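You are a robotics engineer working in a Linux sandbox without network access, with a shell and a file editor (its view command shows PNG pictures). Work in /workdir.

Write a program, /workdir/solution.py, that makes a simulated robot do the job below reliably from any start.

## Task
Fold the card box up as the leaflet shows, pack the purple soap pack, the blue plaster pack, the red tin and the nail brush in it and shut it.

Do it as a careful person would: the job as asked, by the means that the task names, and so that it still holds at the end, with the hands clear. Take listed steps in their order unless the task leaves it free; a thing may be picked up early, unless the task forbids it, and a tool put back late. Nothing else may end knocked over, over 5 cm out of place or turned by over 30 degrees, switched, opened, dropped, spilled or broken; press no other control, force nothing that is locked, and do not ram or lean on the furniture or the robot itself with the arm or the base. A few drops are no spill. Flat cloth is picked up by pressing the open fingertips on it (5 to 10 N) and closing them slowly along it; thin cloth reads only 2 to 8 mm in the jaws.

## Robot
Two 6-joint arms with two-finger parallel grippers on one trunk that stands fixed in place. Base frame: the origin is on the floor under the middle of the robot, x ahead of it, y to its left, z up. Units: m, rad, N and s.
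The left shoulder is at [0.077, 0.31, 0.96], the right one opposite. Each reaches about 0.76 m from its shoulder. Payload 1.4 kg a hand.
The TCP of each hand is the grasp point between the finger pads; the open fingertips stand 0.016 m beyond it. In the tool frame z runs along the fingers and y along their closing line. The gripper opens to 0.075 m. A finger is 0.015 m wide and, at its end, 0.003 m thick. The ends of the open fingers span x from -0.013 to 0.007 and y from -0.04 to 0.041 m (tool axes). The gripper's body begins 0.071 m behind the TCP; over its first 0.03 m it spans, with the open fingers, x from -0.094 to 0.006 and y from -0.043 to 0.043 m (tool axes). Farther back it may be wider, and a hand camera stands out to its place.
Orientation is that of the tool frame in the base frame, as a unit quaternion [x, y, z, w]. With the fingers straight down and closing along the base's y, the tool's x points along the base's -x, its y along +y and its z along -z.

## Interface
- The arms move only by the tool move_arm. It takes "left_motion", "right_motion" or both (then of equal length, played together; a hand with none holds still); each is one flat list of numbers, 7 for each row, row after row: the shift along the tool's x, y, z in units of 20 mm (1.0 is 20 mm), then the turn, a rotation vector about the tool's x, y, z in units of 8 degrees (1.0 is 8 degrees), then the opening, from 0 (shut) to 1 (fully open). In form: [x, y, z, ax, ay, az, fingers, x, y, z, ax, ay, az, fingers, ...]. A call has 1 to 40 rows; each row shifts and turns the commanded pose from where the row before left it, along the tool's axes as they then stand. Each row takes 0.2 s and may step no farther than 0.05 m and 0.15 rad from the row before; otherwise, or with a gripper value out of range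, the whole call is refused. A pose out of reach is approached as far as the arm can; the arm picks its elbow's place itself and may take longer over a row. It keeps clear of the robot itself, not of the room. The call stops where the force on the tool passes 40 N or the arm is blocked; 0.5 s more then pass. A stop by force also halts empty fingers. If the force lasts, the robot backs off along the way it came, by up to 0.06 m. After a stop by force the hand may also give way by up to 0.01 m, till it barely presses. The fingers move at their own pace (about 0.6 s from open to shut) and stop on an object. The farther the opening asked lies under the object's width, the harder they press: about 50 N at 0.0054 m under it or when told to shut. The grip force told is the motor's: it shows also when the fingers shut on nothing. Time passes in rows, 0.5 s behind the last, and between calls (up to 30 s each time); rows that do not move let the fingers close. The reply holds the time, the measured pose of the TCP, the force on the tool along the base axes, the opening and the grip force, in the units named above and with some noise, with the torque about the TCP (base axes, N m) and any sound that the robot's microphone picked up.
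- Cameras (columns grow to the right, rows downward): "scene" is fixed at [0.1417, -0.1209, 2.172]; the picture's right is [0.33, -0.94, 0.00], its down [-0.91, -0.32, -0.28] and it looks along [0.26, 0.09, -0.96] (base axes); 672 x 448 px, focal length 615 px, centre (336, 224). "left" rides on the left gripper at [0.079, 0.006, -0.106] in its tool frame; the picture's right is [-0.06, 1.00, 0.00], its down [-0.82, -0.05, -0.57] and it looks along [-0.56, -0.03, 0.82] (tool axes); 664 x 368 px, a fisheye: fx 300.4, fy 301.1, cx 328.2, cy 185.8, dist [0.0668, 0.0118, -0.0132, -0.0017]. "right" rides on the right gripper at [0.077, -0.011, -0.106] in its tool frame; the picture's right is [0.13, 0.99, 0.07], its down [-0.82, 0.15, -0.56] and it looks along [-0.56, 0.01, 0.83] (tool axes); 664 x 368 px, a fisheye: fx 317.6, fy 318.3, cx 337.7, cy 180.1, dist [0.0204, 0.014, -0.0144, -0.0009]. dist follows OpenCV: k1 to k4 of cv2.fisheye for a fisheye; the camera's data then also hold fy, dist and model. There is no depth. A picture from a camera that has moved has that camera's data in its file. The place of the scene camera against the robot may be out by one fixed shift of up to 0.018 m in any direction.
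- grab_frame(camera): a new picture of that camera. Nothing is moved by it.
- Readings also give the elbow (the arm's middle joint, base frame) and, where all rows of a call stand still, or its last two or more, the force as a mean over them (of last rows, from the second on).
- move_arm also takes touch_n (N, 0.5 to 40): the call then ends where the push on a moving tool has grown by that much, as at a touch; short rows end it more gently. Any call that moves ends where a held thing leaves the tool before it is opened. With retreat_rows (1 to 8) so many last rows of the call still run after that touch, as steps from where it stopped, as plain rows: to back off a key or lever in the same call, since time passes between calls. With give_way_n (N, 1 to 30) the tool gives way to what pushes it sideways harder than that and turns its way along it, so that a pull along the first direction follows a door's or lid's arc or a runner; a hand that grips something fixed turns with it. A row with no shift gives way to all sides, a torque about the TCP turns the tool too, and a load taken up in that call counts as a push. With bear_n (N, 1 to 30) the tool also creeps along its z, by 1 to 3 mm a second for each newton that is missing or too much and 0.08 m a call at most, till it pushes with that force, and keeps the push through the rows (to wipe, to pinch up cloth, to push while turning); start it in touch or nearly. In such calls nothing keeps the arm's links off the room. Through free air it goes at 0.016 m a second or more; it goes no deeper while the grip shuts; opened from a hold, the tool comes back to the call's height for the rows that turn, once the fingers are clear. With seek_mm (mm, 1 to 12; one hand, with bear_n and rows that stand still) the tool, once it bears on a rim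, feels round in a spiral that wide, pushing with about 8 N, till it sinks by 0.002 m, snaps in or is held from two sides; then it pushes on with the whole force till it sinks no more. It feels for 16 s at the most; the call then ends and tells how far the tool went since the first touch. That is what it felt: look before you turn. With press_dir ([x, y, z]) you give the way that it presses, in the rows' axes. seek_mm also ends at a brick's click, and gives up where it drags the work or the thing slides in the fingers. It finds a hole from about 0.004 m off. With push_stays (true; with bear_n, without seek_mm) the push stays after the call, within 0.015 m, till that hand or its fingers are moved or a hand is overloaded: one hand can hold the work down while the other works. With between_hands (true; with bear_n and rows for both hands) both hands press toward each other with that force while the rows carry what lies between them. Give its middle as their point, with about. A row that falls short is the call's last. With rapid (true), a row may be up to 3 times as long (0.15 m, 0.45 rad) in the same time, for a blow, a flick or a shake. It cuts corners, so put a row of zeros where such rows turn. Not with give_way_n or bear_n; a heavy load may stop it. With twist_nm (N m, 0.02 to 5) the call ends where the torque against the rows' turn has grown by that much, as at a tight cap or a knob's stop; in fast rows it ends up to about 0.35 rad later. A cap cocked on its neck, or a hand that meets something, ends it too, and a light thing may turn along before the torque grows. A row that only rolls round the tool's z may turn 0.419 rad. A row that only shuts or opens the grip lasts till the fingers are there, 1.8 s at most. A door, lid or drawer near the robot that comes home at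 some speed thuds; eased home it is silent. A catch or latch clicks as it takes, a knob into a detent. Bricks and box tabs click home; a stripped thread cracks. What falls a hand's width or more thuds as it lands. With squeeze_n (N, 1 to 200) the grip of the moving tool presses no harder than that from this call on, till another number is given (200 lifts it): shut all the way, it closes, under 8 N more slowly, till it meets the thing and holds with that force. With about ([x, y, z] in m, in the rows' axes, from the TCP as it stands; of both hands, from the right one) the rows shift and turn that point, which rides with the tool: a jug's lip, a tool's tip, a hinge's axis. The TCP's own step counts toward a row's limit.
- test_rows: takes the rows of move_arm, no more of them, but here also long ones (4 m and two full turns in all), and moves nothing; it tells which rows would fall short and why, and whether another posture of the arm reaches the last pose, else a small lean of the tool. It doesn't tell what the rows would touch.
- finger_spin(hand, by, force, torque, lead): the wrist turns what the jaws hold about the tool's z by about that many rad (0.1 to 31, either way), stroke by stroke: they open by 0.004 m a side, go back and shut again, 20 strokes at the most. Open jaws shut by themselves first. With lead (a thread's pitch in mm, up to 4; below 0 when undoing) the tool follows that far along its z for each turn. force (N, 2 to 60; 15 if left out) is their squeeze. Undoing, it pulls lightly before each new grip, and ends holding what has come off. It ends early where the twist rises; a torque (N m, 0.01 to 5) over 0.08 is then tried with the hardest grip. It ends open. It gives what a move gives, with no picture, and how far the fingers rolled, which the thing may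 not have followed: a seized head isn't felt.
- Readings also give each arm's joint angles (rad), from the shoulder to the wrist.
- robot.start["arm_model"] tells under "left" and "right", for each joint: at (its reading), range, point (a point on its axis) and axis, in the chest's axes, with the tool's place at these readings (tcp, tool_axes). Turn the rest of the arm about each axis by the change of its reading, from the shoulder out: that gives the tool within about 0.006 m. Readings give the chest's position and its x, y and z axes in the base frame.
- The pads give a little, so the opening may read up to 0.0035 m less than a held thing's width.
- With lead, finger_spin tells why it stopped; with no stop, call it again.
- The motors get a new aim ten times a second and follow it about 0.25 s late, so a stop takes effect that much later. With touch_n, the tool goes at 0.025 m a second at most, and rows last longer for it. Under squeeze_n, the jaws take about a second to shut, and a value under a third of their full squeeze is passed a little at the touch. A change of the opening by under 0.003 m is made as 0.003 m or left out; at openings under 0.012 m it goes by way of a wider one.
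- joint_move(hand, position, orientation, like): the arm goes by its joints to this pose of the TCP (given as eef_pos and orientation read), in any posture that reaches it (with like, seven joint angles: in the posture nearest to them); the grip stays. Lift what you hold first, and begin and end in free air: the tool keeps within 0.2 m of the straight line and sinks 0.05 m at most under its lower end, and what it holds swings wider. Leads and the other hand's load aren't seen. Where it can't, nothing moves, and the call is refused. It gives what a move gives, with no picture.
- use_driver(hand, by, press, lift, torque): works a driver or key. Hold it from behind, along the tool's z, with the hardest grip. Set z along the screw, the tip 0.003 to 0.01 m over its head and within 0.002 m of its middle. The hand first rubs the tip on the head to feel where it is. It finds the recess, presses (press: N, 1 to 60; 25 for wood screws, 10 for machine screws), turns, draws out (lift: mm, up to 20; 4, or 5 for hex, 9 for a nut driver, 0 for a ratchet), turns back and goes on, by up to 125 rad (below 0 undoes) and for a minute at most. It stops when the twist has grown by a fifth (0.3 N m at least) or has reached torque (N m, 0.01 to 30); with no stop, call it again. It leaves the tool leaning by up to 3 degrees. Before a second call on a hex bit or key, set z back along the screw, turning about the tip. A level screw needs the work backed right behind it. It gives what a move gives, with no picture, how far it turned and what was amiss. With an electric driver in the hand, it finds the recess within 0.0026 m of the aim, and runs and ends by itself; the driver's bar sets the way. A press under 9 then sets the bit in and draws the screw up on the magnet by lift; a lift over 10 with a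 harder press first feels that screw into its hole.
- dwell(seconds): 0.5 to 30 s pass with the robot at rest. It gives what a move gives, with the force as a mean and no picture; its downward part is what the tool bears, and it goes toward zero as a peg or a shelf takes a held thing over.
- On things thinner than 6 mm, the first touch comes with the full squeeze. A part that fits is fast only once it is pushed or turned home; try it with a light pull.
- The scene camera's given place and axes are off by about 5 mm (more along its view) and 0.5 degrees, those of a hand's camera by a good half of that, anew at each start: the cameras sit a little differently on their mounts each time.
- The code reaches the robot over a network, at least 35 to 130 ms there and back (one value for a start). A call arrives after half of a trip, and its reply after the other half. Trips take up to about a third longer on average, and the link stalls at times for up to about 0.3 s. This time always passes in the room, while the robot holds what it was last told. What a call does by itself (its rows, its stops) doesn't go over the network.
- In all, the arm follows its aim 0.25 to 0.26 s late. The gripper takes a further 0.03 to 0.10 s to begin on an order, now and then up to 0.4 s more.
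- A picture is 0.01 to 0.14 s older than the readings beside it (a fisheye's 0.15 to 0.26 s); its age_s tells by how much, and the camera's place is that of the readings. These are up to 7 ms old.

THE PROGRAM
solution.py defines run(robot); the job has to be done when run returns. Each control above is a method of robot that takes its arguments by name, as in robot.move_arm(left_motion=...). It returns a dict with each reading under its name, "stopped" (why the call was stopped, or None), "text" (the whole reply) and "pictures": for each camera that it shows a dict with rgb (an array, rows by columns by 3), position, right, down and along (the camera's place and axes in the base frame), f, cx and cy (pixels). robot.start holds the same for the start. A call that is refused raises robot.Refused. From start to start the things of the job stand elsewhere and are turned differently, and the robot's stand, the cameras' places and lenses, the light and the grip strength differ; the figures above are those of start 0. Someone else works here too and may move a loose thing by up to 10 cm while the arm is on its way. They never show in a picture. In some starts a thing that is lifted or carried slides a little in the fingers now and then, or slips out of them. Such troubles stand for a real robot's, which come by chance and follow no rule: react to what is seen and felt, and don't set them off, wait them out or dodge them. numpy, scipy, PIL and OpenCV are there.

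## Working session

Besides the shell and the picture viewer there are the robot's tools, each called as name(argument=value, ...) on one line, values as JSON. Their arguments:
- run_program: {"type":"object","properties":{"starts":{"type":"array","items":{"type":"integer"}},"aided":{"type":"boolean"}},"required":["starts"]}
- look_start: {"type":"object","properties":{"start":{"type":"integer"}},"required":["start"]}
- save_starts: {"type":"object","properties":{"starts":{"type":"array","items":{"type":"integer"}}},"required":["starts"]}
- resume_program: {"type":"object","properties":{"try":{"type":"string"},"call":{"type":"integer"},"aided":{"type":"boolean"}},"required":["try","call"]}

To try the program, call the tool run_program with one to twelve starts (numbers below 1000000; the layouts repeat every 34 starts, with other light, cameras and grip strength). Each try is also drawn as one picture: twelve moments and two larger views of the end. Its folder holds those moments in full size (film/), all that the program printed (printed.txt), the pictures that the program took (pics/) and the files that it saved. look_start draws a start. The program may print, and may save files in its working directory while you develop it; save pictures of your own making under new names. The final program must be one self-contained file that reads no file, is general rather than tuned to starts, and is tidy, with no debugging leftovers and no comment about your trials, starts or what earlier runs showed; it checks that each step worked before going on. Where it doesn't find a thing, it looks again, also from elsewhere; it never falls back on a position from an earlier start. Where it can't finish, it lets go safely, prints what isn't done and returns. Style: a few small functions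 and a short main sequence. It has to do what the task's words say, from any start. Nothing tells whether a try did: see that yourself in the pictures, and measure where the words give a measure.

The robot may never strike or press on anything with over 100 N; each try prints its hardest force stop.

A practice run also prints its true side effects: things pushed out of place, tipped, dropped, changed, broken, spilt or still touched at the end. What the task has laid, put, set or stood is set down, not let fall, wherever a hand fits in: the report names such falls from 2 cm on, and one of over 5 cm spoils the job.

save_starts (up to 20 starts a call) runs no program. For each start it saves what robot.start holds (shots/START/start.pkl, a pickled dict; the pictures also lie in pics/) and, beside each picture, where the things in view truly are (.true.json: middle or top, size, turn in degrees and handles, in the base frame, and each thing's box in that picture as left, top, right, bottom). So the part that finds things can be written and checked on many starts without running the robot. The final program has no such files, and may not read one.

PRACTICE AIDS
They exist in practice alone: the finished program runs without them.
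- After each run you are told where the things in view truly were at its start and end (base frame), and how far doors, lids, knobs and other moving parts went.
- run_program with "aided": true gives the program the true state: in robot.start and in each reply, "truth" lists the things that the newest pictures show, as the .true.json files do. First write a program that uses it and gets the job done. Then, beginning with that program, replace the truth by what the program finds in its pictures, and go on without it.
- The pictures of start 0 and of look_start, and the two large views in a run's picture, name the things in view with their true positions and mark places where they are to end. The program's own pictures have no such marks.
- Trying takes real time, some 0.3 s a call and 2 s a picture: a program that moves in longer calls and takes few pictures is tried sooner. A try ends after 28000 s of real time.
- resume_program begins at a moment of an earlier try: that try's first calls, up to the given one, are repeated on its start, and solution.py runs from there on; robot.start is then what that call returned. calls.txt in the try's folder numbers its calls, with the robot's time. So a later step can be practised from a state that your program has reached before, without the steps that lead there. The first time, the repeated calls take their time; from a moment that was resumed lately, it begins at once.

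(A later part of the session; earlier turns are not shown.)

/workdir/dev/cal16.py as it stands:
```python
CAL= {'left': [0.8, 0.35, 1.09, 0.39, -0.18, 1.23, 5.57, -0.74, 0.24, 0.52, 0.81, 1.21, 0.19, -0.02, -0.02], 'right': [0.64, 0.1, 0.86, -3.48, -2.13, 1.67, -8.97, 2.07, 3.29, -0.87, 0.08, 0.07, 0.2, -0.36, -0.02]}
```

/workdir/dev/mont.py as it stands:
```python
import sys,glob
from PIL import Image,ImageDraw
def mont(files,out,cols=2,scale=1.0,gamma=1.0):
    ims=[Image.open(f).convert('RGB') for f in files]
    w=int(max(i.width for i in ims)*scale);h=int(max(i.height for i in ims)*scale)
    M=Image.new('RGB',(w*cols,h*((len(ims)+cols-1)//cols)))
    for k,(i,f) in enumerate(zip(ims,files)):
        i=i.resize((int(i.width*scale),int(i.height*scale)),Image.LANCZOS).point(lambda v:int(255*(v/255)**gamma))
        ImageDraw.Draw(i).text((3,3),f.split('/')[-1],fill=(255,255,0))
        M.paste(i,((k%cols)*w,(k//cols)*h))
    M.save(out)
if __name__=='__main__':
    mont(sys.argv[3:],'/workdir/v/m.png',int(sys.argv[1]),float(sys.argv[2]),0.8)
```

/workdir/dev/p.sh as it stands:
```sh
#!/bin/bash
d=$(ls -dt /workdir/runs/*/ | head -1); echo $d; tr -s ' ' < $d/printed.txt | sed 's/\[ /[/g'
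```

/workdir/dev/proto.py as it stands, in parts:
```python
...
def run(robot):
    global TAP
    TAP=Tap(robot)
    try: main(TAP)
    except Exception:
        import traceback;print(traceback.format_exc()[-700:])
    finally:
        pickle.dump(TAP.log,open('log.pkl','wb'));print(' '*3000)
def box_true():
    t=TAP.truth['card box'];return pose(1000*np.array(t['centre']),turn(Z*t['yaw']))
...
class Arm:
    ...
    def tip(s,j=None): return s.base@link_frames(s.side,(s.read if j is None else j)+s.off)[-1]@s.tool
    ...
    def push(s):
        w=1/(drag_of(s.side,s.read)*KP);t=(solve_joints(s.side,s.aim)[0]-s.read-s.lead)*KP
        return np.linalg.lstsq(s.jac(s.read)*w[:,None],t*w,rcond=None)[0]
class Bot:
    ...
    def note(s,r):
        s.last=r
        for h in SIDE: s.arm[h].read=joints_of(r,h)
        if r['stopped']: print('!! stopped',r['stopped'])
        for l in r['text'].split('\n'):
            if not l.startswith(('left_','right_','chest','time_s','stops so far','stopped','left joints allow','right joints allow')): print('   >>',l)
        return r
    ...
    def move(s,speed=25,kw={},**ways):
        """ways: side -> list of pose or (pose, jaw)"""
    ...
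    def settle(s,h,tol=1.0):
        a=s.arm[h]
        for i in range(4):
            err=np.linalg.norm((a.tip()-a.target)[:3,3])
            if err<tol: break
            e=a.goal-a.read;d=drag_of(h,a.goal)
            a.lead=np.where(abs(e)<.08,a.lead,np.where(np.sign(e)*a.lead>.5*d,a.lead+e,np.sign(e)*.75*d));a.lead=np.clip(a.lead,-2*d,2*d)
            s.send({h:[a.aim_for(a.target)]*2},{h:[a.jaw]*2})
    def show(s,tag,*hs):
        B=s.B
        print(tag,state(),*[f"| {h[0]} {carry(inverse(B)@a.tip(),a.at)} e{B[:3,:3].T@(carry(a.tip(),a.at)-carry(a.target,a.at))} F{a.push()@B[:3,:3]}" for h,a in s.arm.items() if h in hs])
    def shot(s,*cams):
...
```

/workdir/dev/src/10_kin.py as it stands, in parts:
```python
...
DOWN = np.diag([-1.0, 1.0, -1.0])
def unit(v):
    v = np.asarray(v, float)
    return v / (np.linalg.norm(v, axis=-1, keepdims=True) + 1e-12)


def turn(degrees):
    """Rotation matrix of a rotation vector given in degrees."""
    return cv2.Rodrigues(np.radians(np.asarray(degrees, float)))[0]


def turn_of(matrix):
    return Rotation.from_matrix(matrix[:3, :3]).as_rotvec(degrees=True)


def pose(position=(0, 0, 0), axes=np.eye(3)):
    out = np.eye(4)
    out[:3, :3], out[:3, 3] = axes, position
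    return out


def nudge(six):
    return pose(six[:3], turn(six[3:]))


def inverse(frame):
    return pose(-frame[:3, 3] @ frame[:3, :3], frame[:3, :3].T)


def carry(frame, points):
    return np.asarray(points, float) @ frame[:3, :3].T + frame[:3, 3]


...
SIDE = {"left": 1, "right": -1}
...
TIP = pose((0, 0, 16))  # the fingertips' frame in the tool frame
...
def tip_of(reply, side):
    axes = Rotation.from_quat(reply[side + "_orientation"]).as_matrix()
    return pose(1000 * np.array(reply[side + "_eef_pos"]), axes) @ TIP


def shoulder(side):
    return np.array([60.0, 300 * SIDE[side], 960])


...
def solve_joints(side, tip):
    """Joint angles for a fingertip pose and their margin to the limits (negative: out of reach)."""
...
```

```bash
cd /workdir; python3 - <<'EOF'
import pickle,numpy as np
L=pickle.load(open('runs/007_start16/log.pkl','rb'))
for i in (2,3,4,5,6,7,8,9,18,19,20):
    r=L[i]['r'];print(i,r['time_s'],r['left_wrist_force'],r['right_wrist_force'],r['right_moment'],np.round(r['left_joint angles'],1),np.round(r['right_joint angles'],1))
L=pickle.load(open('runs/006_start16/log.pkl','rb'))
for i in (3,7,9,10,63,65,66,67,68,69,70):
    r=L[i]['r'];print(i,r['time_s'],r['left_wrist_force'],r['right_wrist_force'],r['right_moment'])
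EOF
python3 dev/mont.py 2 1 runs/007_start16/pics/014_scene.png $(ls runs/007_start16/film/*.png | sed -n '2p;3p;4p')
```

```text
2 5.9 [0.2, 1.0, 19.1] [-0.7, 0.3, -0.1] [0.0, -0.02, 0.0] [0.5 0.5 0.  2.1 0.1 1.6 0.5] [-0.8  0.4  0.   1.4  1.3  1.6 -0.8]
3 10.9 [-1.8, 0.4, 20.8] [0.6, 0.1, 0.3] [0.02, 0.0, -0.01] [0.5 0.5 0.  2.1 0.1 1.6 0.5] [ 0.8  0.3  0.   2.4  0.3  1.7 -0.8]
4 12.6 [-0.7, 0.4, 19.8] [-1.4, 0.8, 6.4] [-0.01, 0.23, -0.06] [0.5 0.5 0.  2.1 0.1 1.6 0.5] [ 0.8  0.4  0.   2.4  0.2  1.7 -0.8]
5 14.4 [-0.1, 1.6, 20.2] [-6.9, -1.2, 3.5] [0.02, 0.28, -0.02] [0.5 0.5 0.  2.1 0.1 1.6 0.5] [ 0.7  0.4  0.   2.4  0.2  1.7 -0.8]
6 15.6 [-0.6, 1.0, 21.4] [-2.6, -1.9, -1.9] [0.02, 0.05, -0.01] [0.5 0.5 0.  2.1 0.1 1.6 0.5] [ 0.7  0.4  0.   2.4  0.2  1.7 -0.8]
7 16.9 [-0.5, 2.3, 21.9] [-5.4, -0.8, -2.1] [0.03, 0.08, 0.05] [0.5 0.5 0.  2.1 0.1 1.6 0.5] [ 0.7  0.4  0.   2.4  0.3  1.7 -0.8]
8 18.6 [-1.1, 0.5, 0.6] [0.0, 0.4, 0.6] [0.0, -0.02, 0.02] [0.5 0.5 0.  2.1 0.1 1.6 0.5] [ 0.7  0.3  0.   2.3  0.3  1.7 -0.9]
9 20.4 [0.2, 0.8, 0.4] [-0.8, 0.2, -1.1] [0.01, -0.03, -0.04] [0.5 0.5 0.  2.1 0.1 1.6 0.5] [ 0.7  0.3  0.   2.3  0.3  1.7 -0.9]
18 42.6 [3.0, -0.3, 0.5] [-1.0, 0.1, -0.9] [-0.02, -0.01, 0.01] [0.2 0.2 0.  2.2 0.2 1.4 0.3] [ 0.6  0.2  0.   2.1  0.8  1.7 -0.9]
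19 47.1 [1.8, -1.1, -0.7] [0.5, -7.4, 25.8] [-0.08, 0.01, 0.07] [0.2 0.2 0.  2.2 0.2 1.4 0.3] [0.7 0.7 0.  1.9 0.4 1.5 0.7]
20 49.0 [0.8, -0.4, -0.2] [0.2, 1.0, 2.6] [-0.02, 0.0, 0.02] [0.2 0.2 0.  2.2 0.2 1.4 0.3] [0.7 0.7 0.  1.9 0.4 1.4 0.7]
3 8.7 [-3.7, 0.5, 0.9] [-0.5, -3.0, 18.7] [0.01, -0.03, 0.02]
7 13.9 [-4.1, 6.2, 3.7] [0.1, -2.1, 18.3] [-0.01, -0.02, 0.02]
9 14.7 [-2.6, 6.4, 3.3] [-0.9, -0.9, 18.8] [-0.02, 0.0, 0.01]
10 15.9 [-2.3, 5.9, 2.6] [-1.1, -1.7, 19.3] [0.01, 0.0, 0.0]
63 82.0 [0.9, -1.4, 17.2] [2.4, -5.6, 1.5] [-0.22, 0.01, 0.0]
65 83.2 [0.9, -0.2, 17.5] [0.8, -4.5, -1.3] [-0.19, -0.04, -0.01]
66 84.4 [1.6, -0.1, 18.2] [-0.4, -3.6, -0.7] [-0.17, -0.05, 0.02]
67 85.7 [0.4, 0.0, 17.6] [-1.1, -5.2, -0.8] [-0.15, -0.03, 0.04]
68 87.1 [0.0, -0.1, 17.7] [0.0, -6.5, -0.8] [-0.14, 0.0, 0.03]
69 88.8 [0.4, 0.4, 17.2] [1.8, -6.0, -0.3] [-0.16, 0.01, -0.01]
70 90.6 [0.6, 0.4, 18.4] [2.4, -7.0, 0.0] [-0.21, 0.02, 0.02]Traceback (most recent call last):
  File "/workdir/dev/mont.py", line 13, in <module>
    mont(sys.argv[3:],'/workdir/v/m.png',int(sys.argv[1]),float(sys.argv[2]),0.8)
    ~~~~^^^^^^^^^^^^^^^^^^^^^^^^^^^^^^^^^^^^^^^^^^^^^^^^^^^^^^^^^^^^^^^^^^^^^^^^^
  File "/workdir/dev/mont.py", line 4, in mont
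    ims=[Image.open(f).convert('RGB') for f in files]
         ~~~~~~~~~~^^^
    fp = builtins.open(filename, "rb")
FileNotFoundError: [Errno 2] No such file or directory: 'runs/007_start16/pics/014_scene.png'
```

View /workdir/v/m.png

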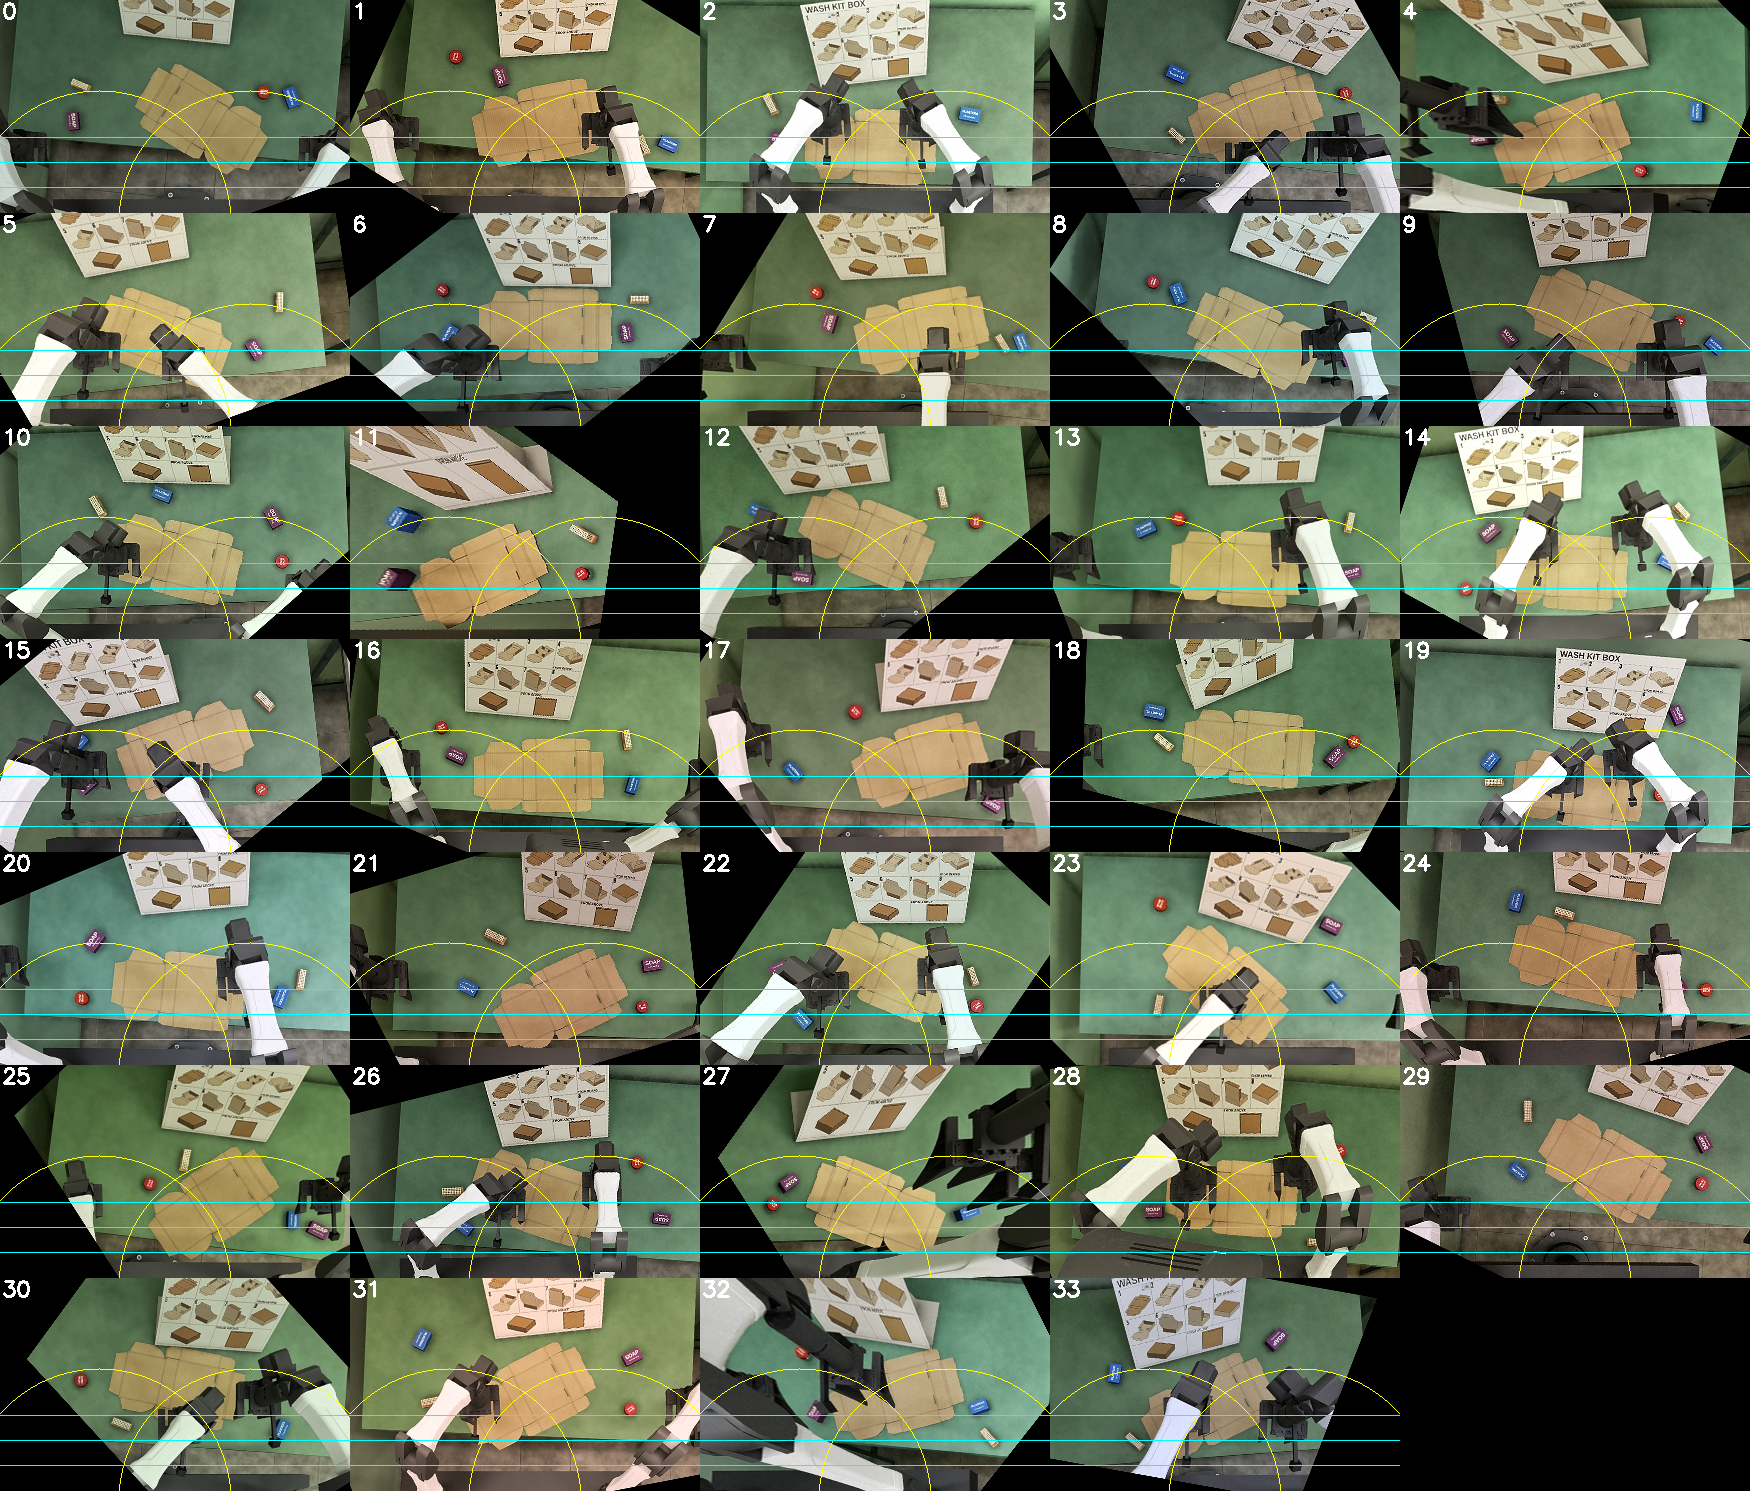

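```bash
cd /workdir/dev
python3 - <<'EOF'
s=open('proto.py').read()
s=s.replace("        if r['stopped']: print('!! stopped',r['stopped'])","""        if r['stopped']:
            print('!! stopped',r['stopped'])
            for h,a in s.arm.items(): a.aim=tip_of(r,h);a.lead*=0;a.force=np.zeros(3);a.goal=a.read.copy();a.target=a.tip()""")
s=s.replace("F{a.push()@B[:3,:3]}\"","F{a.push()@B[:3,:3]} w{1000*s.last[h+'_width']:.1f} g{s.last[h+'_grasp_force']:.0f} r{B[:3,:3].T@turn_of(a.tip()@inverse(a.target))}\"")
open('proto.py','w').write(s)
EOF
cat > e6.py <<'EOF'
for h in CAL: CAL[h][9:]=[0]*6
CAL['left'][8]+=4.5;CAL['right'][8]+=2
def main(robot):
    b=Bot(robot,CAL);L,R=b.arm['left'],b.arm['right']
    def pinch(h,hinge,out,length,heading,name,phis,sq=8,N=11,d=4):
        b.B=B=box_true();hinge=np.array(hinge,float);out=np.array(out,float)
        A=lambda phi:turn(np.cross(out,Z)*phi)@turn(Z*heading)@DOWN;f=-np.sign(A(0)[:,1]@out)
        P=lambda w,phi,z=0:B@pose(hinge-d*out+Z*(1.5+z),A(phi))@pose((0,-f*w/2,0))
        t0=TAP.truth[name]['now'];w0=70;w1=d+length*np.cos(np.radians(t0));b.arm[h].at=np.array([0,f*12,0]);p0=-3.5
        b.move(kw=dict(squeeze_n=200),**{h:[(P(w0,p0,80),w0),P(w0,p0,10)]});b.move(speed=5,**{h:[P(w0,p0),(P(w0,p0),w0,-5*Z)]});b.show(name,h)
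        b.move(speed=4,**{h:[(P(w1+1,p0),w1+1,-5*Z),(P(w1+1,p0),w1+1,-N*Z)]});b.show(' in',h)
        b.arm[h].jaw=0
        b.move(kw=dict(squeeze_n=sq),**{h:[(P(w1,p0),0,-N*Z)]*3});b.show(' sq',h)
        b.arm[h].at=np.array([0,f*w1/2,0])
        for phi in phis:
            w=1000*b.last[h+'_width'];b.move(speed=4,**{h:[(P(w,phi),0,-N*Z)]});b.show(f' phi{phi}',h)
        w=1000*b.last[h+'_width'];b.arm[h].jaw=w
        b.move(speed=5,kw=dict(squeeze_n=200),**{h:[(P(75,phi),75,-4*Z),P(75,phi,5),P(75,10,30)]});b.show(' rel')
        b.move(**{h:P(75,0,80)});b.note(robot.dwell(seconds=10));b.show('dwell')
    pinch('right',(96.6,-30,0),X,51.2,-90,'right side',(5,15,30,45))
    pinch('right',(96.6,-30,0),X,51.2,-90,'right side',(15,30,45))
    pinch('right',(96.6,-30,0),X,51.2,-90,'right side',(15,30))
    pinch('left',(0,285.6,0),Y,42.6,0,'lid flap',(5,15,30,45))
    pinch('left',(0,285.6,0),Y,42.6,0,'lid flap',(15,30,45))
    b.note(robot.dwell(seconds=30));b.show('dwell')
EOF
cat src/10_kin.py proto.py cal16.py e6.py > ../solution.py
```

```text
(no output)
```

run_program(starts=[16], aided=true)

```text
start 16: the program ran to its end; ended at 0 s after 0 calls; force stops 0; side effects: none; picture: runs/008_start16/film.png
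truly, at the start (base frame, m): card box middle [0.412, -0.129, 0.742], turned 1.0 degrees; purple soap pack middle [0.484, 0.269, 0.752], turned 66.0 degrees; card box inside top [0.412, -0.127, 0.744], turned 1.0 degrees; blue plaster pack middle [0.373, -0.433, 0.75], turned -16.0 degrees; red tin middle [0.596, 0.329, 0.75], turned -70.0 degrees; nail brush middle [0.553, -0.408, 0.752], turned 9.0 degrees; card box lid flap middle [0.408, 0.178, 0.742], turned to 0.0 degrees (shut 90.0, open 0.0); card box inner wall middle [0.414, -0.294, 0.742], turned to -0.0 degrees (shut 90.0, open 0.0); card box left front ear middle [0.291, -0.238, 0.742], turned to -0.0 degrees (shut 90.0, open 0.0); card box wall top middle [0.414, -0.265, 0.742], turned to -0.0 degrees (shut 90.0, open 0.0); card box left lid wing middle [0.297, 0.082, 0.742], turned to 0.0 degrees (shut 90.0, open 0.0); card box front wall middle [0.413, -0.236, 0.742], turned to -0.0 degrees (shut 90.0, open 0.0); card box lid middle [0.409, 0.08, 0.742], turned to 0.0 degrees (shut 90.0, open 0.0)
truly, at the end (base frame, m): card box middle [0.412, -0.129, 0.742], turned 1.0 degrees; purple soap pack middle [0.484, 0.269, 0.752], turned 66.0 degrees; card box inside top [0.412, -0.127, 0.744], turned 1.0 degrees; blue plaster pack middle [0.373, -0.433, 0.75], turned -16.0 degrees; red tin middle [0.596, 0.329, 0.75], turned -70.0 degrees; nail brush middle [0.553, -0.408, 0.752], turned 9.0 degrees; card box lid flap middle [0.408, 0.178, 0.742], turned to 0.0 degrees (shut 90.0, open 0.0); card box inner wall middle [0.414, -0.294, 0.742], turned to -0.0 degrees (shut 90.0, open 0.0); card box left front ear middle [0.291, -0.238, 0.742], turned to -0.0 degrees (shut 90.0, open 0.0); card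 box wall top middle [0.414, -0.265, 0.742], turned to -0.0 degrees (shut 90.0, open 0.0); card box left lid wing middle [0.297, 0.082, 0.742], turned to 0.0 degrees (shut 90.0, open 0.0); card box front wall middle [0.413, -0.236, 0.742], turned to -0.0 degrees (shut 90.0, open 0.0); card box lid middle [0.409, 0.08, 0.742], turned to 0.0 degrees (shut 90.0, open 0.0)
truly, parts that move: card box lid flap turns from 90 (shut) to 0 (open) degrees: 0 at the start, 0 to 0 on the way, 0 at the end; card box inner wall turns from 90 (shut) to 0 (open) degrees: -0 at the start, -0 to -0 on the way, -0 at the end; card box left front ear turns from 90 (shut) to 0 (open) degrees: -0 at the start, -0 to -0 on the way, -0 at the end; card box wall top turns from 90 (shut) to 0 (open) degrees: -0 at the start, -0 to -0 on the way, -0 at the end; card box left lid wing turns from 90 (shut) to 0 (open) degrees: 0 at the start, 0 to 0 on the way, 0 at the end; card box front wall turns from 90 (shut) to 0 (open) degrees: -0 at the start, -0 to -0 on the way, -0 at the end; card box lid turns from 90 (shut) to 0 (open) degrees: 0 at the start, 0 to 0 on the way, 0 at the end
```

```bash
cd /workdir; dev/p.sh
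```

```text
/workdir/runs/008_start16/
Traceback (most recent call last):
 File "solution.py", line 114, in run
 try: main(TAP)
 ~~~~^^^^^
 File "solution.py", line 218, in main
 pinch('right',(96.6,-30,0),X,51.2,-90,'right side',(5,15,30,45))
 ~~~~~^^^^^^^^^^^^^^^^^^^^^^^^^^^^^^^^^^^^^^^^^^^^^^^^^^^^^^^^^^^
 File "solution.py", line 207, in pinch
 t0=TAP.truth[name]['now'];w0=70;w1=d+length*np.cos(np.radians(t0));b.arm[h].at=np.array([0,f*12,0]);p0=-3.5
 ~~~~~~~~~^^^^^^
KeyError: 'right side'

 
```

```bash
cd /workdir/dev && sed -i "s/t0=TAP.truth\[name\]\['now'\]/t0=TAP.truth.get(name,{'now':0})['now']/" e6.py && cat > dry.py <<'EOF'
"""ideal kinematic dry run of solution.py; prints only problems"""
import sys,pickle,json,glob,io,contextlib,os
exec(open('/workdir/solution.py').read())
n=sys.argv[1]
class Mock:
    Refused=ValueError
    def __init__(s):
        s.start=pickle.load(open(f'/workdir/shots/{n}/start.pkl','rb'))
        s.start['truth']=[t for f in glob.glob(f'/workdir/shots/{n}/pics/*.true.json') for t in json.load(open(f))['things']]
        s.T={h:tip_of(s.start,h)@inverse(TIP) for h in SIDE};s.r=dict(s.start);s.r['text']=''
    def move_arm(s,**kw):
        s.r=dict(s.r)
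        for h in SIDE:
            for row in np.reshape(kw.get(h+'_motion',[]),(-1,7)):
                s.T[h]=s.T[h]@nudge(np.r_[row[:3]*20,row[3:6]*8]);s.r[h+'_width']=row[6]*.075
            j=solve_joints(h,s.T[h]@TIP)[0];g=SIDE[h]
            s.r[h+'_joint angles']=np.radians([-g*j[0],j[1],0,j[2]+90,j[3]+90,g*j[4]+90,g*j[5]]);s.r[h+'_eef_pos']=s.T[h][:3,3]/1e3;s.r[h+'_orientation']=Rotation.from_matrix(s.T[h][:3,:3]).as_quat()
        return s.r
    def dwell(s,**k): return s.r
    def test_rows(s,**k): return s.r
    def joint_move(s,hand,position,orientation,**k):
        s.T[hand]=pose(np.array(position)*1e3,Rotation.from_quat(orientation).as_matrix());return s.move_arm()
    def grab_frame(s,camera): return s.start
os.chdir('/tmp');o=io.StringIO()
with contextlib.redirect_stdout(o): run(Mock())
t=o.getvalue();print(t[t.rfind('File "<string>"',0,t.find('Error'))-300:].strip() if 'Error' in t else 'dry ok')
EOF
cat src/10_kin.py proto.py cal16.py e6.py > ../solution.py; python3 dry.py 16
```

```text
dry ok
```

run_program(starts=[16], aided=true)

```text
start 16: the program ran to its end; ended at 200 s after 52 calls; force stops 0; side effects: none; picture: runs/009_start16/film.png
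truly, at the start (base frame, m): card box middle [0.412, -0.129, 0.742], turned 1.0 degrees; purple soap pack middle [0.484, 0.269, 0.752], turned 66.0 degrees; card box inside top [0.412, -0.127, 0.744], turned 1.0 degrees; blue plaster pack middle [0.373, -0.433, 0.75], turned -16.0 degrees; red tin middle [0.596, 0.329, 0.75], turned -70.0 degrees; nail brush middle [0.553, -0.408, 0.752], turned 9.0 degrees; card box lid flap middle [0.408, 0.178, 0.742], turned to 0.0 degrees (shut 90.0, open 0.0); card box inner wall middle [0.414, -0.294, 0.742], turned to -0.0 degrees (shut 90.0, open 0.0); card box left front ear middle [0.291, -0.238, 0.742], turned to -0.0 degrees (shut 90.0, open 0.0); card box wall top middle [0.414, -0.265, 0.742], turned to -0.0 degrees (shut 90.0, open 0.0); card box left lid wing middle [0.297, 0.082, 0.742], turned to 0.0 degrees (shut 90.0, open 0.0); card box front wall middle [0.413, -0.236, 0.742], turned to -0.0 degrees (shut 90.0, open 0.0); card box lid middle [0.409, 0.08, 0.742], turned to 0.0 degrees (shut 90.0, open 0.0)
truly, at the end (base frame, m): card box middle [0.402, -0.131, 0.743], turned -3.0 degrees; purple soap pack middle [0.484, 0.269, 0.752], turned 66.0 degrees; card box inside top [0.402, -0.129, 0.744], turned -3.0 degrees; blue plaster pack middle [0.373, -0.433, 0.75], turned -16.0 degrees; red tin middle [0.596, 0.329, 0.75], turned -70.0 degrees; nail brush middle [0.553, -0.408, 0.752], turned 9.0 degrees; card box lid flap middle [0.416, 0.172, 0.754], turned to 33.7 degrees (shut 90.0, open 0.0); card box right side middle [0.524, -0.136, 0.743], turned to 0.0 degrees (shut 90.0, open 0.0); card box right front ear middle [0.519, -0.244, 0.743], turned to 0.2 degrees (shut 90.0, open 0.0); card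 box lid middle [0.412, 0.078, 0.742], turned to 0.0 degrees (shut 90.0, open 0.0); card box right back ear middle [0.529, -0.03, 0.743], turned to 0.0 degrees (shut 90.0, open 0.0); card box right lid wing middle [0.523, 0.076, 0.743], turned to 0.0 degrees (shut 90.0, open 0.0); card box front wall middle [0.397, -0.238, 0.743], turned to 0.0 degrees (shut 90.0, open 0.0); card box left lid wing middle [0.3, 0.087, 0.743], turned to 0.0 degrees (shut 90.0, open 0.0); card box wall top middle [0.395, -0.267, 0.743], turned to -0.0 degrees (shut 90.0, open 0.0); card box back wall middle [0.407, -0.023, 0.743], turned to -0.0 degrees (shut 90.0, open 0.0)
truly, parts that move: card box lid flap turns from 90 (shut) to 0 (open) degrees: 0 at the start, 0 to 70.7 on the way, 33.7 at the end; card box inner wall turns from 90 (shut) to 0 (open) degrees: -0 at the start, -0 to -0 on the way, 0 at the end; card box left front ear turns from 90 (shut) to 0 (open) degrees: -0 at the start, -0 to -0 on the way, 0 at the end; card box wall top turns from 90 (shut) to 0 (open) degrees: -0 at the start, -0 to -0 on the way, -0 at the end; card box left lid wing turns from 90 (shut) to 0 (open) degrees: 0 at the start, 0 to 0 on the way, 0 at the end; card box front wall turns from 90 (shut) to 0 (open) degrees: -0 at the start, -0 to -0 on the way, 0 at the end; card box lid turns from 90 (shut) to 0 (open) degrees: 0 at the start, 0 to 0 on the way, 0 at the end; card box right side turns from 90 (shut) to 0 (open) degrees: 0 at the start, 0 to 9.3 on the way, 0 at the end
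```

```bash
cd /workdir; dev/p.sh
```

```text
/workdir/runs/009_start16/
right side #2 box 412,-129,742 1 t0 | r [113.3 -31.3 -1. ] e[-2.3 -1.3 -1.1] F[0.1 -0.2 -3.1] w71.9 g0 r[-0.5 0.2 0.2]
 in #3 box 413,-129,743 1 t0 | r [115.3 -31.1 -1.2] e[6.7 -1.1 -1.7] F[-0.6 0. -10.1] w56.4 g0 r[-0.3 -1.4 -0.1]
 sq #4 box 413,-129,743 1 t0 rs=1 | r [112.5 -31.4 -1.3] e[4.3 -1.4 -1.8] F[-0.6 -0. -9.5] w46.2 g5 r[-0.3 -1.1 -0.1]
 phi5 #5 box 413,-129,742 1 t0 rs=9 | r [96.6 -31.8 0. ] e[8.4 -1.8 -1.1] F[-0.8 0.5 -11.8] w46.2 g5 r[-0. -1.6 -0.3]
 phi15 #6 box 414,-130,743 1 t0 | r [88.6 -33.7 -4.1] e[0.3 -3.7 -4.5] F[-1. -0.1 -8.1] w25.4 g0 r[-0.9 -0.3 -0.5]
 phi30 #7 box 414,-131,743 0 t0 | r [76.7 -35.5 -12.9] e[-3. -5.5 -7. ] F[-1.1 0.2 -8.8] w0.0 g0 r[-0.9 0.8 -0.9]
 phi45 #8 box 411,-131,743 0 t0 | r [75.2 -37. -19.9] e[2.1 -7. -1.9] F[-0.5 1. -11.3] w0.0 g0 r[-0.5 -0.3 -1.4]
 rel #9 box 408,-130,743 0 t0 
dwell #11 box 408,-130,743 0 t0 
right side #13 box 408,-130,743 0 t0 | r [115.1 -29.4 -1.9] e[-0.5 0.6 -2. ] F[0.2 -0.4 -3. ] w69.8 g0 r[-0.4 -0. 0.4]
 in #14 box 409,-130,743 0 t0 | r [115.8 -29.6 -1.9] e[7.2 0.4 -2.5] F[-0.7 -0.4 -8.8] w56.4 g0 r[-0.2 -1.8 0.1]
 sq #15 box 410,-130,743 0 t0 | r [112.3 -28.9 -2.2] e[4.2 1.1 -2.7] F[-0.4 -0.6 -8.5] w48.4 g5 r[-0.2 -1.1 0.1]
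 phi15 #16 box 410,-131,743 0 t0 | r [90.7 -30.3 -3.2] e[1.4 -0.3 -3.8] F[-0.8 0. -11.2] w35.0 g0 r[0.5 -0.5 -0.3]
 phi30 #17 box 410,-133,742 -1 t0 | r [73.3 -38.1 -13.9] e[-10.5 -8.1 -10.3] F[-0.4 0.7 -10.2] w0.0 g7 r[-1.2 1.9 -0.6]
 phi45 #18 box 409,-133,743 -1 t0 | r [74. -38.2 -21.4] e[0.9 -8.2 -3.4] F[-0.5 1.2 -11.2] w0.0 g7 r[-0.7 0.1 -1.6]
 rel #19 box 405,-131,743 -1 t0 
dwell #21 box 405,-131,743 -1 t0 
right side #23 box 405,-131,743 -1 t0 | r [114.6 -30.2 -1.6] e[-1. -0.2 -1.7] F[0. -0.3 -3.2] w69.8 g0 r[-0.3 -0. 0.2]
 in #24 box 406,-131,743 -1 t0 | r [114.8 -29.6 -2.5] e[6.1 0.4 -3. ] F[-0.7 -0.4 -8.9] w55.8 g0 r[-0.1 -1.5 0.1]
 sq #25 box 407,-131,743 -1 t0 | r [112.1 -29.4 -2.2] e[3.9 0.6 -2.8] F[-0.5 -0.3 -9.5] w48.0 g6 r[-0. -1. 0.]
 phi15 #26 box 406,-133,743 -2 t0 | r [87.3 -32.7 -3.6] e[-1.8 -2.7 -4.2] F[-0.4 0.3 -11.1] w30.7 g0 r[-0.1 0.3 -0.4]
 phi30 #27 box 407,-135,742 -2 t0 | r [73.1 -37.3 -14.3] e[-8.9 -7.3 -9.7] F[-0.7 0.5 -10. ] w0.0 g18 r[-0.9 1.6 -0.8]
 rel #28 box 401,-134,743 -3 t0 
dwell #30 box 401,-134,743 -3 t0 
lid flap #32 box 401,-134,743 -3 t0 | l [-2.1 303.5 -0.5] e[-2.1 -1.1 -0.6] F[0.3 0.3 -4.5] w71.9 g0 r[-0.1 0.5 -0. ]
 in #33 box 401,-133,743 -3 t0 | l [-2.3 302.3 -1.7] e[-2.3 8.9 -2.5] F[-0.3 -1.8 -14.2] w47.7 g0 r[1.3 1.1 0. ]
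 sq #34 box 401,-132,743 -3 t0 | l [-3. 299. -2.3] e[-3. 6.1 -3.1] F[-0.2 -1.2 -13.2] w37.5 g10 r[0.9 1.2 0.1]
 phi5 #35 box 401,-132,743 -3 t0 lf=10 | l [-2. 286.7 -0.8] e[-2. 9.6 -1.9] F[-0.2 -1.5 -12. ] w37.5 g9 r[1.9 0.8 0.2]
 phi15 #36 box 401,-132,743 -3 t0 lf=19 | l [-1.4 286.3 -0.3] e[-1.4 9.1 -0.6] F[-0.1 -1.6 -9.3] w37.5 g9 r[1.1 0.6 0.2]
 phi30 #37 box 401,-132,743 -3 t0 lf=34 | l [-2.3 284.5 -1.3] e[-2.3 6.9 -0.5] F[0.2 -1.4 -9.2] w37.5 g9 r[1.1 0.6 0.2]
 phi45 #38 box 401,-132,743 -3 t0 lf=48 | l [-1.8 283.6 -1.3] e[-1.8 5.2 0.4] F[0.5 -2. -8.5] w37.5 g9 r[0.4 0.7 0.3]
 rel #39 box 401,-133,743 -3 t0 lf=19
dwell #41 box 401,-133,743 -3 t0 lf=19
lid flap #43 box 401,-133,743 -3 t0 lf=19 | l [-2.8 304. -0.7] e[-2.8 -0.6 -0.8] F[0.3 0.3 -3.6] w69.8 g0 r[0. 0.4 -0.2]
 in #44 box 402,-129,743 -3 t0 lf=19 | l [-3. 300.5 -1.6] e[-3. 8.3 -2.5] F[-0.4 -1.5 -12.6] w45.0 g0 r[1.1 0.7 -0. ]
 sq #45 box 402,-128,743 -3 t0 lf=19 | l [-3.2 298.8 -2.2] e[-3.2 7.1 -3.1] F[-0.4 -1.3 -12.8] w39.1 g12 r[0.8 0.8 0.3]
 phi15 #46 box 402,-128,743 -3 t0 lf=39 | l [-3. 287.5 -1.3] e[-3. 8.4 -2.1] F[0. -1.3 -9.4] w38.4 g8 r[1.3 0.9 0.2]
 phi30 #47 box 402,-128,743 -3 t0 lf=54 | l [-2.6 286. -0.8] e[-2.6 6.9 -0.8] F[0.5 -2. -7.7] w38.1 g5 r[0.7 0.8 0.4]
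 phi45 #48 box 402,-129,743 -3 t0 lf=71 | l [-2.4 284.1 -0.7] e[-2.4 4.7 -0. ] F[0.5 -1.5 -9.7] w35.3 g8 r[0.7 0.8 0.5]
 rel #49 box 402,-131,743 -3 t0 lf=34
dwell #51 box 402,-131,743 -3 t0 lf=34
dwell #52 box 402,-131,743 -3 t0 lf=34
 
```

```bash
cd /workdir/dev
python3 - <<'EOF'
s=open('e6.py').read()
s=s[:s.index("    pinch('right'")]
s=s.replace("b.arm[h].at=np.array([0,f*12,0])","b.arm[h].at=np.array([0,f*25,0])").replace("w1+1,-5*Z","w1+1,-9*Z").replace("w0,-5*Z","w0,-9*Z")
s+='''    def over(h,hinge,out,length,heading,name,angles):
        b.B=B=box_true();hinge=np.array(hinge,float);b.arm[h].at=np.zeros(3)
        rad=lambda t:out*np.cos(np.radians(t))+Z*np.sin(np.radians(t))
        P=lambda r,t,z=0:B@pose(hinge+r*rad(t)+Z*z,turn(Z*heading)@DOWN)
        t0=TAP.truth[name]['now']
        b.move(**{h:[(P(length,t0,20),0)]*2});b.settle(h);b.move(speed=5,**{h:[P(length,t0),(P(length,t0),0,-8*rad(t0))]});b.show('over',h)
        for t in angles:
            b.move(speed=4,**{h:[(P(length,u),0,-8*rad(u)*np.clip((170-u)/60,0,1)+min(4,(u-t0)/8)*rad(u+90)) for u in np.linspace(TAP.truth[name]['now'],t,5)[1:]]});b.show(f' to{t}',h)
        t=TAP.truth[name]['now']
        b.move(speed=5,**{h:P(length,t,60)});b.show(' rel')
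    pinch('left',(0,285.6,0),Y,42.6,0,'lid flap',(15,30,45),sq=22,N=13,d=7)
    pinch('left',(0,285.6,0),Y,42.6,0,'lid flap',(15,30,45),sq=22,N=13,d=7)
    over('left',(0,285.6,0),Y,42.6,-90,'lid flap',(100,130,155))
    over('left',(0,285.6,0),Y,42.6,-90,'lid flap',(130,160,180))
    b.move(left=pose((300,400,900),DOWN))
    pinch('right',(96.6,-30,0),X,51.2,-90,'right side',(5,15,30,45),sq=16,N=13,d=7)
'''
open('e7.py','w').write(s)
EOF
cat src/10_kin.py proto.py cal16.py e7.py > ../solution.py; python3 dry.py 16
```

```text
dry ok
```

resume_program(try="009_start16", call=50, aided=true)

```text
start 16: the program ran to its end; ended at 201 s after 16 calls; force stops 0; side effects: cw kit lid is still touched; cw kit flap is still touched; picture: runs/010_start16/film.png
truly, at the start (base frame, m): card box middle [0.412, -0.129, 0.742], turned 1.0 degrees; purple soap pack middle [0.484, 0.269, 0.752], turned 66.0 degrees; card box inside top [0.412, -0.127, 0.744], turned 1.0 degrees; blue plaster pack middle [0.373, -0.433, 0.75], turned -16.0 degrees; red tin middle [0.596, 0.329, 0.75], turned -70.0 degrees; nail brush middle [0.553, -0.408, 0.752], turned 9.0 degrees; card box lid flap middle [0.408, 0.178, 0.742], turned to 0.0 degrees (shut 90.0, open 0.0); card box inner wall middle [0.414, -0.294, 0.742], turned to -0.0 degrees (shut 90.0, open 0.0); card box left front ear middle [0.291, -0.238, 0.742], turned to -0.0 degrees (shut 90.0, open 0.0); card box wall top middle [0.414, -0.265, 0.742], turned to -0.0 degrees (shut 90.0, open 0.0); card box left lid wing middle [0.297, 0.082, 0.742], turned to 0.0 degrees (shut 90.0, open 0.0); card box front wall middle [0.413, -0.236, 0.742], turned to -0.0 degrees (shut 90.0, open 0.0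); card box lid middle [0.409, 0.08, 0.742], turned to 0.0 degrees (shut 90.0, open 0.0)
truly, at the end (base frame, m): card box middle [0.412, -0.162, 0.743], turned -3.0 degrees; purple soap pack middle [0.484, 0.269, 0.752], turned 66.0 degrees; card box inside top [0.412, -0.161, 0.744], turned -3.0 degrees; blue plaster pack middle [0.373, -0.433, 0.75], turned -16.0 degrees; red tin middle [0.596, 0.329, 0.75], turned -70.0 degrees; nail brush middle [0.553, -0.408, 0.752], turned 9.0 degrees; card box lid flap middle [0.426, 0.117, 0.763], turned to 106.2 degrees (shut 90.0, open 0.0); card box lid middle [0.422, 0.047, 0.742], turned to 0.0 degrees (shut 90.0, open 0.0); card box right side middle [0.534, -0.168, 0.743], turned to 0.0 degrees (shut 90.0, open 0.0); card box left lid wing middle [0.311, 0.055, 0.743], turned to 0.1 degrees (shut 90.0, open 0.0); card box right lid wing middle [0.534, 0.044, 0.743], turned to 0.2 degrees (shut 90.0, open 0.0); card box right back ear middle [0.539, -0.062, 0.743], turned to 0.2 degrees (shut 90.0, open 0.0); card box right front ear middle [0.528, -0.276, 0.743], turned to 0.2 degrees (shut 90.0, open 0.0); card box back wall middle [0.417, -0.055, 0.742], turned to -0.0 degrees (shut 90.0, open 0.0); card box front wall middle [0.406, -0.27, 0.743], turned to -0.0 degrees (shut 90.0, open 0.0); card box wall top middle [0.405, -0.298, 0.743], turned to 0.0 degrees (shut 90.0, open 0.0)
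truly, parts that move: card box lid flap turns from 90 (shut) to 0 (open) degrees: 0 at the start, 0 to 118.8 on the way, 106.2 at the end; card box inner wall turns from 90 (shut) to 0 (open) degrees: -0 at the start, -0 to -0 on the way, 0 at the end; card box left front ear turns from 90 (shut) to 0 (open) degrees: -0 at the start, -0 to -0 on the way, 0 at the end; card box wall top turns from 90 (shut) to 0 (open) degrees: -0 at the start, -0 to -0 on the way, 0 at the end; card box left lid wing turns from 90 (shut) to 0 (open) degrees: 0 at the start, 0 to 0.1 on the way, 0.1 at the end; card box front wall turns from 90 (shut) to 0 (open) degrees: -0 at the start, -0 to -0 on the way, -0 at the end; card box lid turns from 90 (shut) to 0 (open) degrees: 0 at the start, 0 to 0.1 on the way, 0 at the end; card box right side turns from 90 (shut) to 0 (open) degrees: 0 at the start, 0 to 9.3 on the way, 0 at the end
```

```bash
cd /workdir; dev/p.sh
```

```text
/workdir/runs/010_start16/
lid flap #2 box 402,-131,743 -3 t0 lf=34 | l [-7.4 287.8 0.3] e[-7.4 -0.8 -0.5] F[0.4 0.5 -7.5] w69.4 g0 r[-0.4 0.8 -1. ]
 in #3 box 402,-127,743 -3 t0 lf=33 | l [-7.1 285.4 -1.2] e[-7.1 10.1 -2.9] F[-0.4 -1.7 -14.6] w42.8 g0 r[1.2 1.2 -0.8]
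 sq #4 box 402,-126,743 -3 t0 lf=40 | l [-6.5 283.2 2.3] e[-6.5 8.4 0.6] F[0.1 -1.5 -15. ] w28.5 g18 r[1.5 1.5 0. ]
 phi15 #5 box 400,-128,743 -3 t0 lf=94 | l [-5.8 270.3 -4.2] e[-5.8 -1.6 -3.9] F[0.3 0.4 -9.2] w8.4 g2 r[-0.5 0.5 -0.1]
 phi30 #6 box 400,-127,743 -3 t0 lf=115 | l [-5.5 268. -9.6] e[-5.5 4.2 -2.6] F[1.2 -3. -2.4] w3.1 g22 r[-1.7 1. 0.2]
 phi45 #7 box 408,-146,743 -3 t0 lf=119 | l [1.9 252.4 -10.8] e[1.9 -12.3 1.6] F[2.8 -3.3 -1.5] w6.8 g22 r[-6.3 0.4 1.1]
 rel #8 box 407,-143,743 -2 t0 lf=64
dwell #10 box 407,-143,743 -2 t0 lf=64
lid flap #12 box 407,-143,743 -2 t0 lf=64 | l [-9. 289.4 0.1] e[-9. 0.8 -0.8] F[0.4 0.5 -6.8] w69.8 g0 r[-0. 1. -0.8]
 in #13 box 407,-134,743 -2 t0 lf=64 | l [-9. 281.5 -0.8] e[-9. 14.5 -3. ] F[-0.2 -1.8 -12.3] w26.4 g0 r[2.5 1.1 -0.9]
 sq #14 box 407,-132,743 -2 t0 lf=87 | l [-8.7 272.5 -0.2] e[-8.7 6. -2.4] F[0.3 -0.3 -11.1] w2.5 g25 r[1.2 1.2 -0.5]
 phi15 #15 box 406,-142,743 -3 t0 lf=100 | l [-6.1 273.3 -2.9] e[-6.1 5.9 -1.4] F[0.3 -1.5 -6.2] w2.8 g27 r[-1.3 1.3 -0.6]
 phi30 #16 box 412,-162,743 -3 t0 lf=106 | l [-0.8 253.7 -4.8] e[-0.8 -14.9 -0.5] F[2.1 -1.3 -0.9] w4.7 g24 r[-7. 1. 0.2]
e(speed=4,**{h:[(P(w,phi),0,-N*Z)]});b.show(f' phi{phi}',h)
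 ~~~~~~^^^^^^^^^^^^^^^^^^^^^^^^^^^^^^^^^^^
 File "solution.py", line 182, in move
 for i in range(1,n+1): aims[h].append(s.arm[h].aim_for(blend(a,b,i/n),fo[h][0]+(fo[h][1]-fo[h][0])*i/n));jaws[h].append(g0+(g1-g0)*i/n)
 ~~~~~~~~~~~~~~~~^^^^^^^^^^^^^^^^^^^^^^^^^^^^^^^^^^^^^^^^^^^^^^^^^
 File "solution.py", line 138, in aim_for
 if m<0: raise RuntimeError(f'reach {s.side} {T[:3,3]} {j} {m}')
 ^^^^^^^^^^^^^^^^^^^^^^^^^^^^^^^^^^^^^^^^^^^^^^^^^^^^^^^
RuntimeError: reach left [416.8 137.1 746.2] [-37.6 81. -53.8 0.7 35.7 43.3] -3.05108481089317

 
```

```bash
cd /workdir/dev && head -2 ../runs/010_start16/calls.txt; tail -1 ../runs/010_start16/calls.txt; python3 - <<'EOF'
s=open('e7.py').read()
l="    pinch('left',(0,285.6,0),Y,42.6,0,'lid flap',(15,30,45),sq=22,N=13,d=7)\n"
s=s.replace(l+l,l.replace('(15,30,45)','(15,28)'))
s=s.replace("turn(Z*heading)@DOWN)\n        t0","turn(np.cross(unit((carry(B,hinge)-shoulder(h))*(1,1,0)),Z)*8)@turn(Z*heading)@DOWN)\n        t0")
open('e7.py','w').write(s)
EOF
cat src/10_kin.py proto.py cal16.py e7.py > ../solution.py; python3 dry.py 16
```

```text
1 5.6 s move_arm
2 7.1 s move_arm
66 201.0 s move_arm
dry ok
```

resume_program(try="009_start16", call=50, aided=true)

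```text
start 16: the program ran to its end; ended at 288 s after 38 calls; force stops 0; side effects: none; picture: runs/011_start16/film.png
truly, at the start (base frame, m): card box middle [0.412, -0.129, 0.742], turned 1.0 degrees; purple soap pack middle [0.484, 0.269, 0.752], turned 66.0 degrees; card box inside top [0.412, -0.127, 0.744], turned 1.0 degrees; blue plaster pack middle [0.373, -0.433, 0.75], turned -16.0 degrees; red tin middle [0.596, 0.329, 0.75], turned -70.0 degrees; nail brush middle [0.553, -0.408, 0.752], turned 9.0 degrees; card box lid flap middle [0.408, 0.178, 0.742], turned to 0.0 degrees (shut 90.0, open 0.0); card box inner wall middle [0.414, -0.294, 0.742], turned to -0.0 degrees (shut 90.0, open 0.0); card box left front ear middle [0.291, -0.238, 0.742], turned to -0.0 degrees (shut 90.0, open 0.0); card box wall top middle [0.414, -0.265, 0.742], turned to -0.0 degrees (shut 90.0, open 0.0); card box left lid wing middle [0.297, 0.082, 0.742], turned to 0.0 degrees (shut 90.0, open 0.0); card box front wall middle [0.413, -0.236, 0.742], turned to -0.0 degrees (shut 90.0, open 0.0); card box lid middle [0.409, 0.08, 0.742], turned to 0.0 degrees (shut 90.0, open 0.0)
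truly, at the end (base frame, m): card box middle [0.39, -0.241, 0.743], turned -4.0 degrees; purple soap pack middle [0.484, 0.269, 0.752], turned 66.0 degrees; card box inside top [0.391, -0.239, 0.744], turned -4.0 degrees; red tin middle [0.596, 0.329, 0.75], turned -70.0 degrees; nail brush middle [0.554, -0.409, 0.752], turned 10.0 degrees; card box right side middle [0.512, -0.249, 0.744], turned to 3.8 degrees (shut 90.0, open 0.0); card box right front ear middle [0.505, -0.356, 0.744], turned to 0.2 degrees (shut 90.0, open 0.0); card box right back ear middle [0.519, -0.142, 0.744], turned to 0.0 degrees (shut 90.0, open 0.0); card box front wall middle [0.383, -0.348, 0.743], turned to 0.2 degrees (shut 90.0, open 0.0); card box wall top middle [0.382, -0.377, 0.743], turned to 0.0 degrees (shut 90.0, open 0.0); card box inner wall middle [0.38, -0.405, 0.743], turned to 0.0 degrees (shut 90.0, open 0.0); card box back wall middle [0.397, -0.134, 0.742], turned to -0.0 degrees (shut 90.0, open 0.0); card box right lid wing middle [0.516, -0.036, 0.743], turned to 0.1 degrees (shut 90.0, open 0.0); card box left side middle [0.269, -0.233, 0.743], turned to 0.0 degrees (shut 90.0, open 0.0); card box left front ear middle [0.262, -0.34, 0.743], turned to 0.0 degrees (shut 90.0, open 0.0); card box lid middle [0.404, -0.032, 0.742], turned to 0.0 degrees (shut 90.0, open 0.0)
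truly, parts that move: card box lid flap turns from 90 (shut) to 0 (open) degrees: 0 at the start, 0 to 114.1 on the way, 18.8 at the end; card box inner wall turns from 90 (shut) to 0 (open) degrees: -0 at the start, -0 to -0 on the way, 0 at the end; card box left front ear turns from 90 (shut) to 0 (open) degrees: -0 at the start, -0 to -0 on the way, 0 at the end; card box wall top turns from 90 (shut) to 0 (open) degrees: -0 at the start, -0 to -0 on the way, 0 at the end; card box left lid wing turns from 90 (shut) to 0 (open) degrees: 0 at the start, 0 to 0 on the way, 0 at the end; card box front wall turns from 90 (shut) to 0 (open) degrees: -0 at the start, -0 to 0.2 on the way, 0.2 at the end; card box lid turns from 90 (shut) to 0 (open) degrees: 0 at the start, -0.1 to 0.1 on the way, 0 at the end; card box right side turns from 90 (shut) to 0 (open) degrees: 0 at the start, 0 to 20.7 on the way, 3.8 at the end
```

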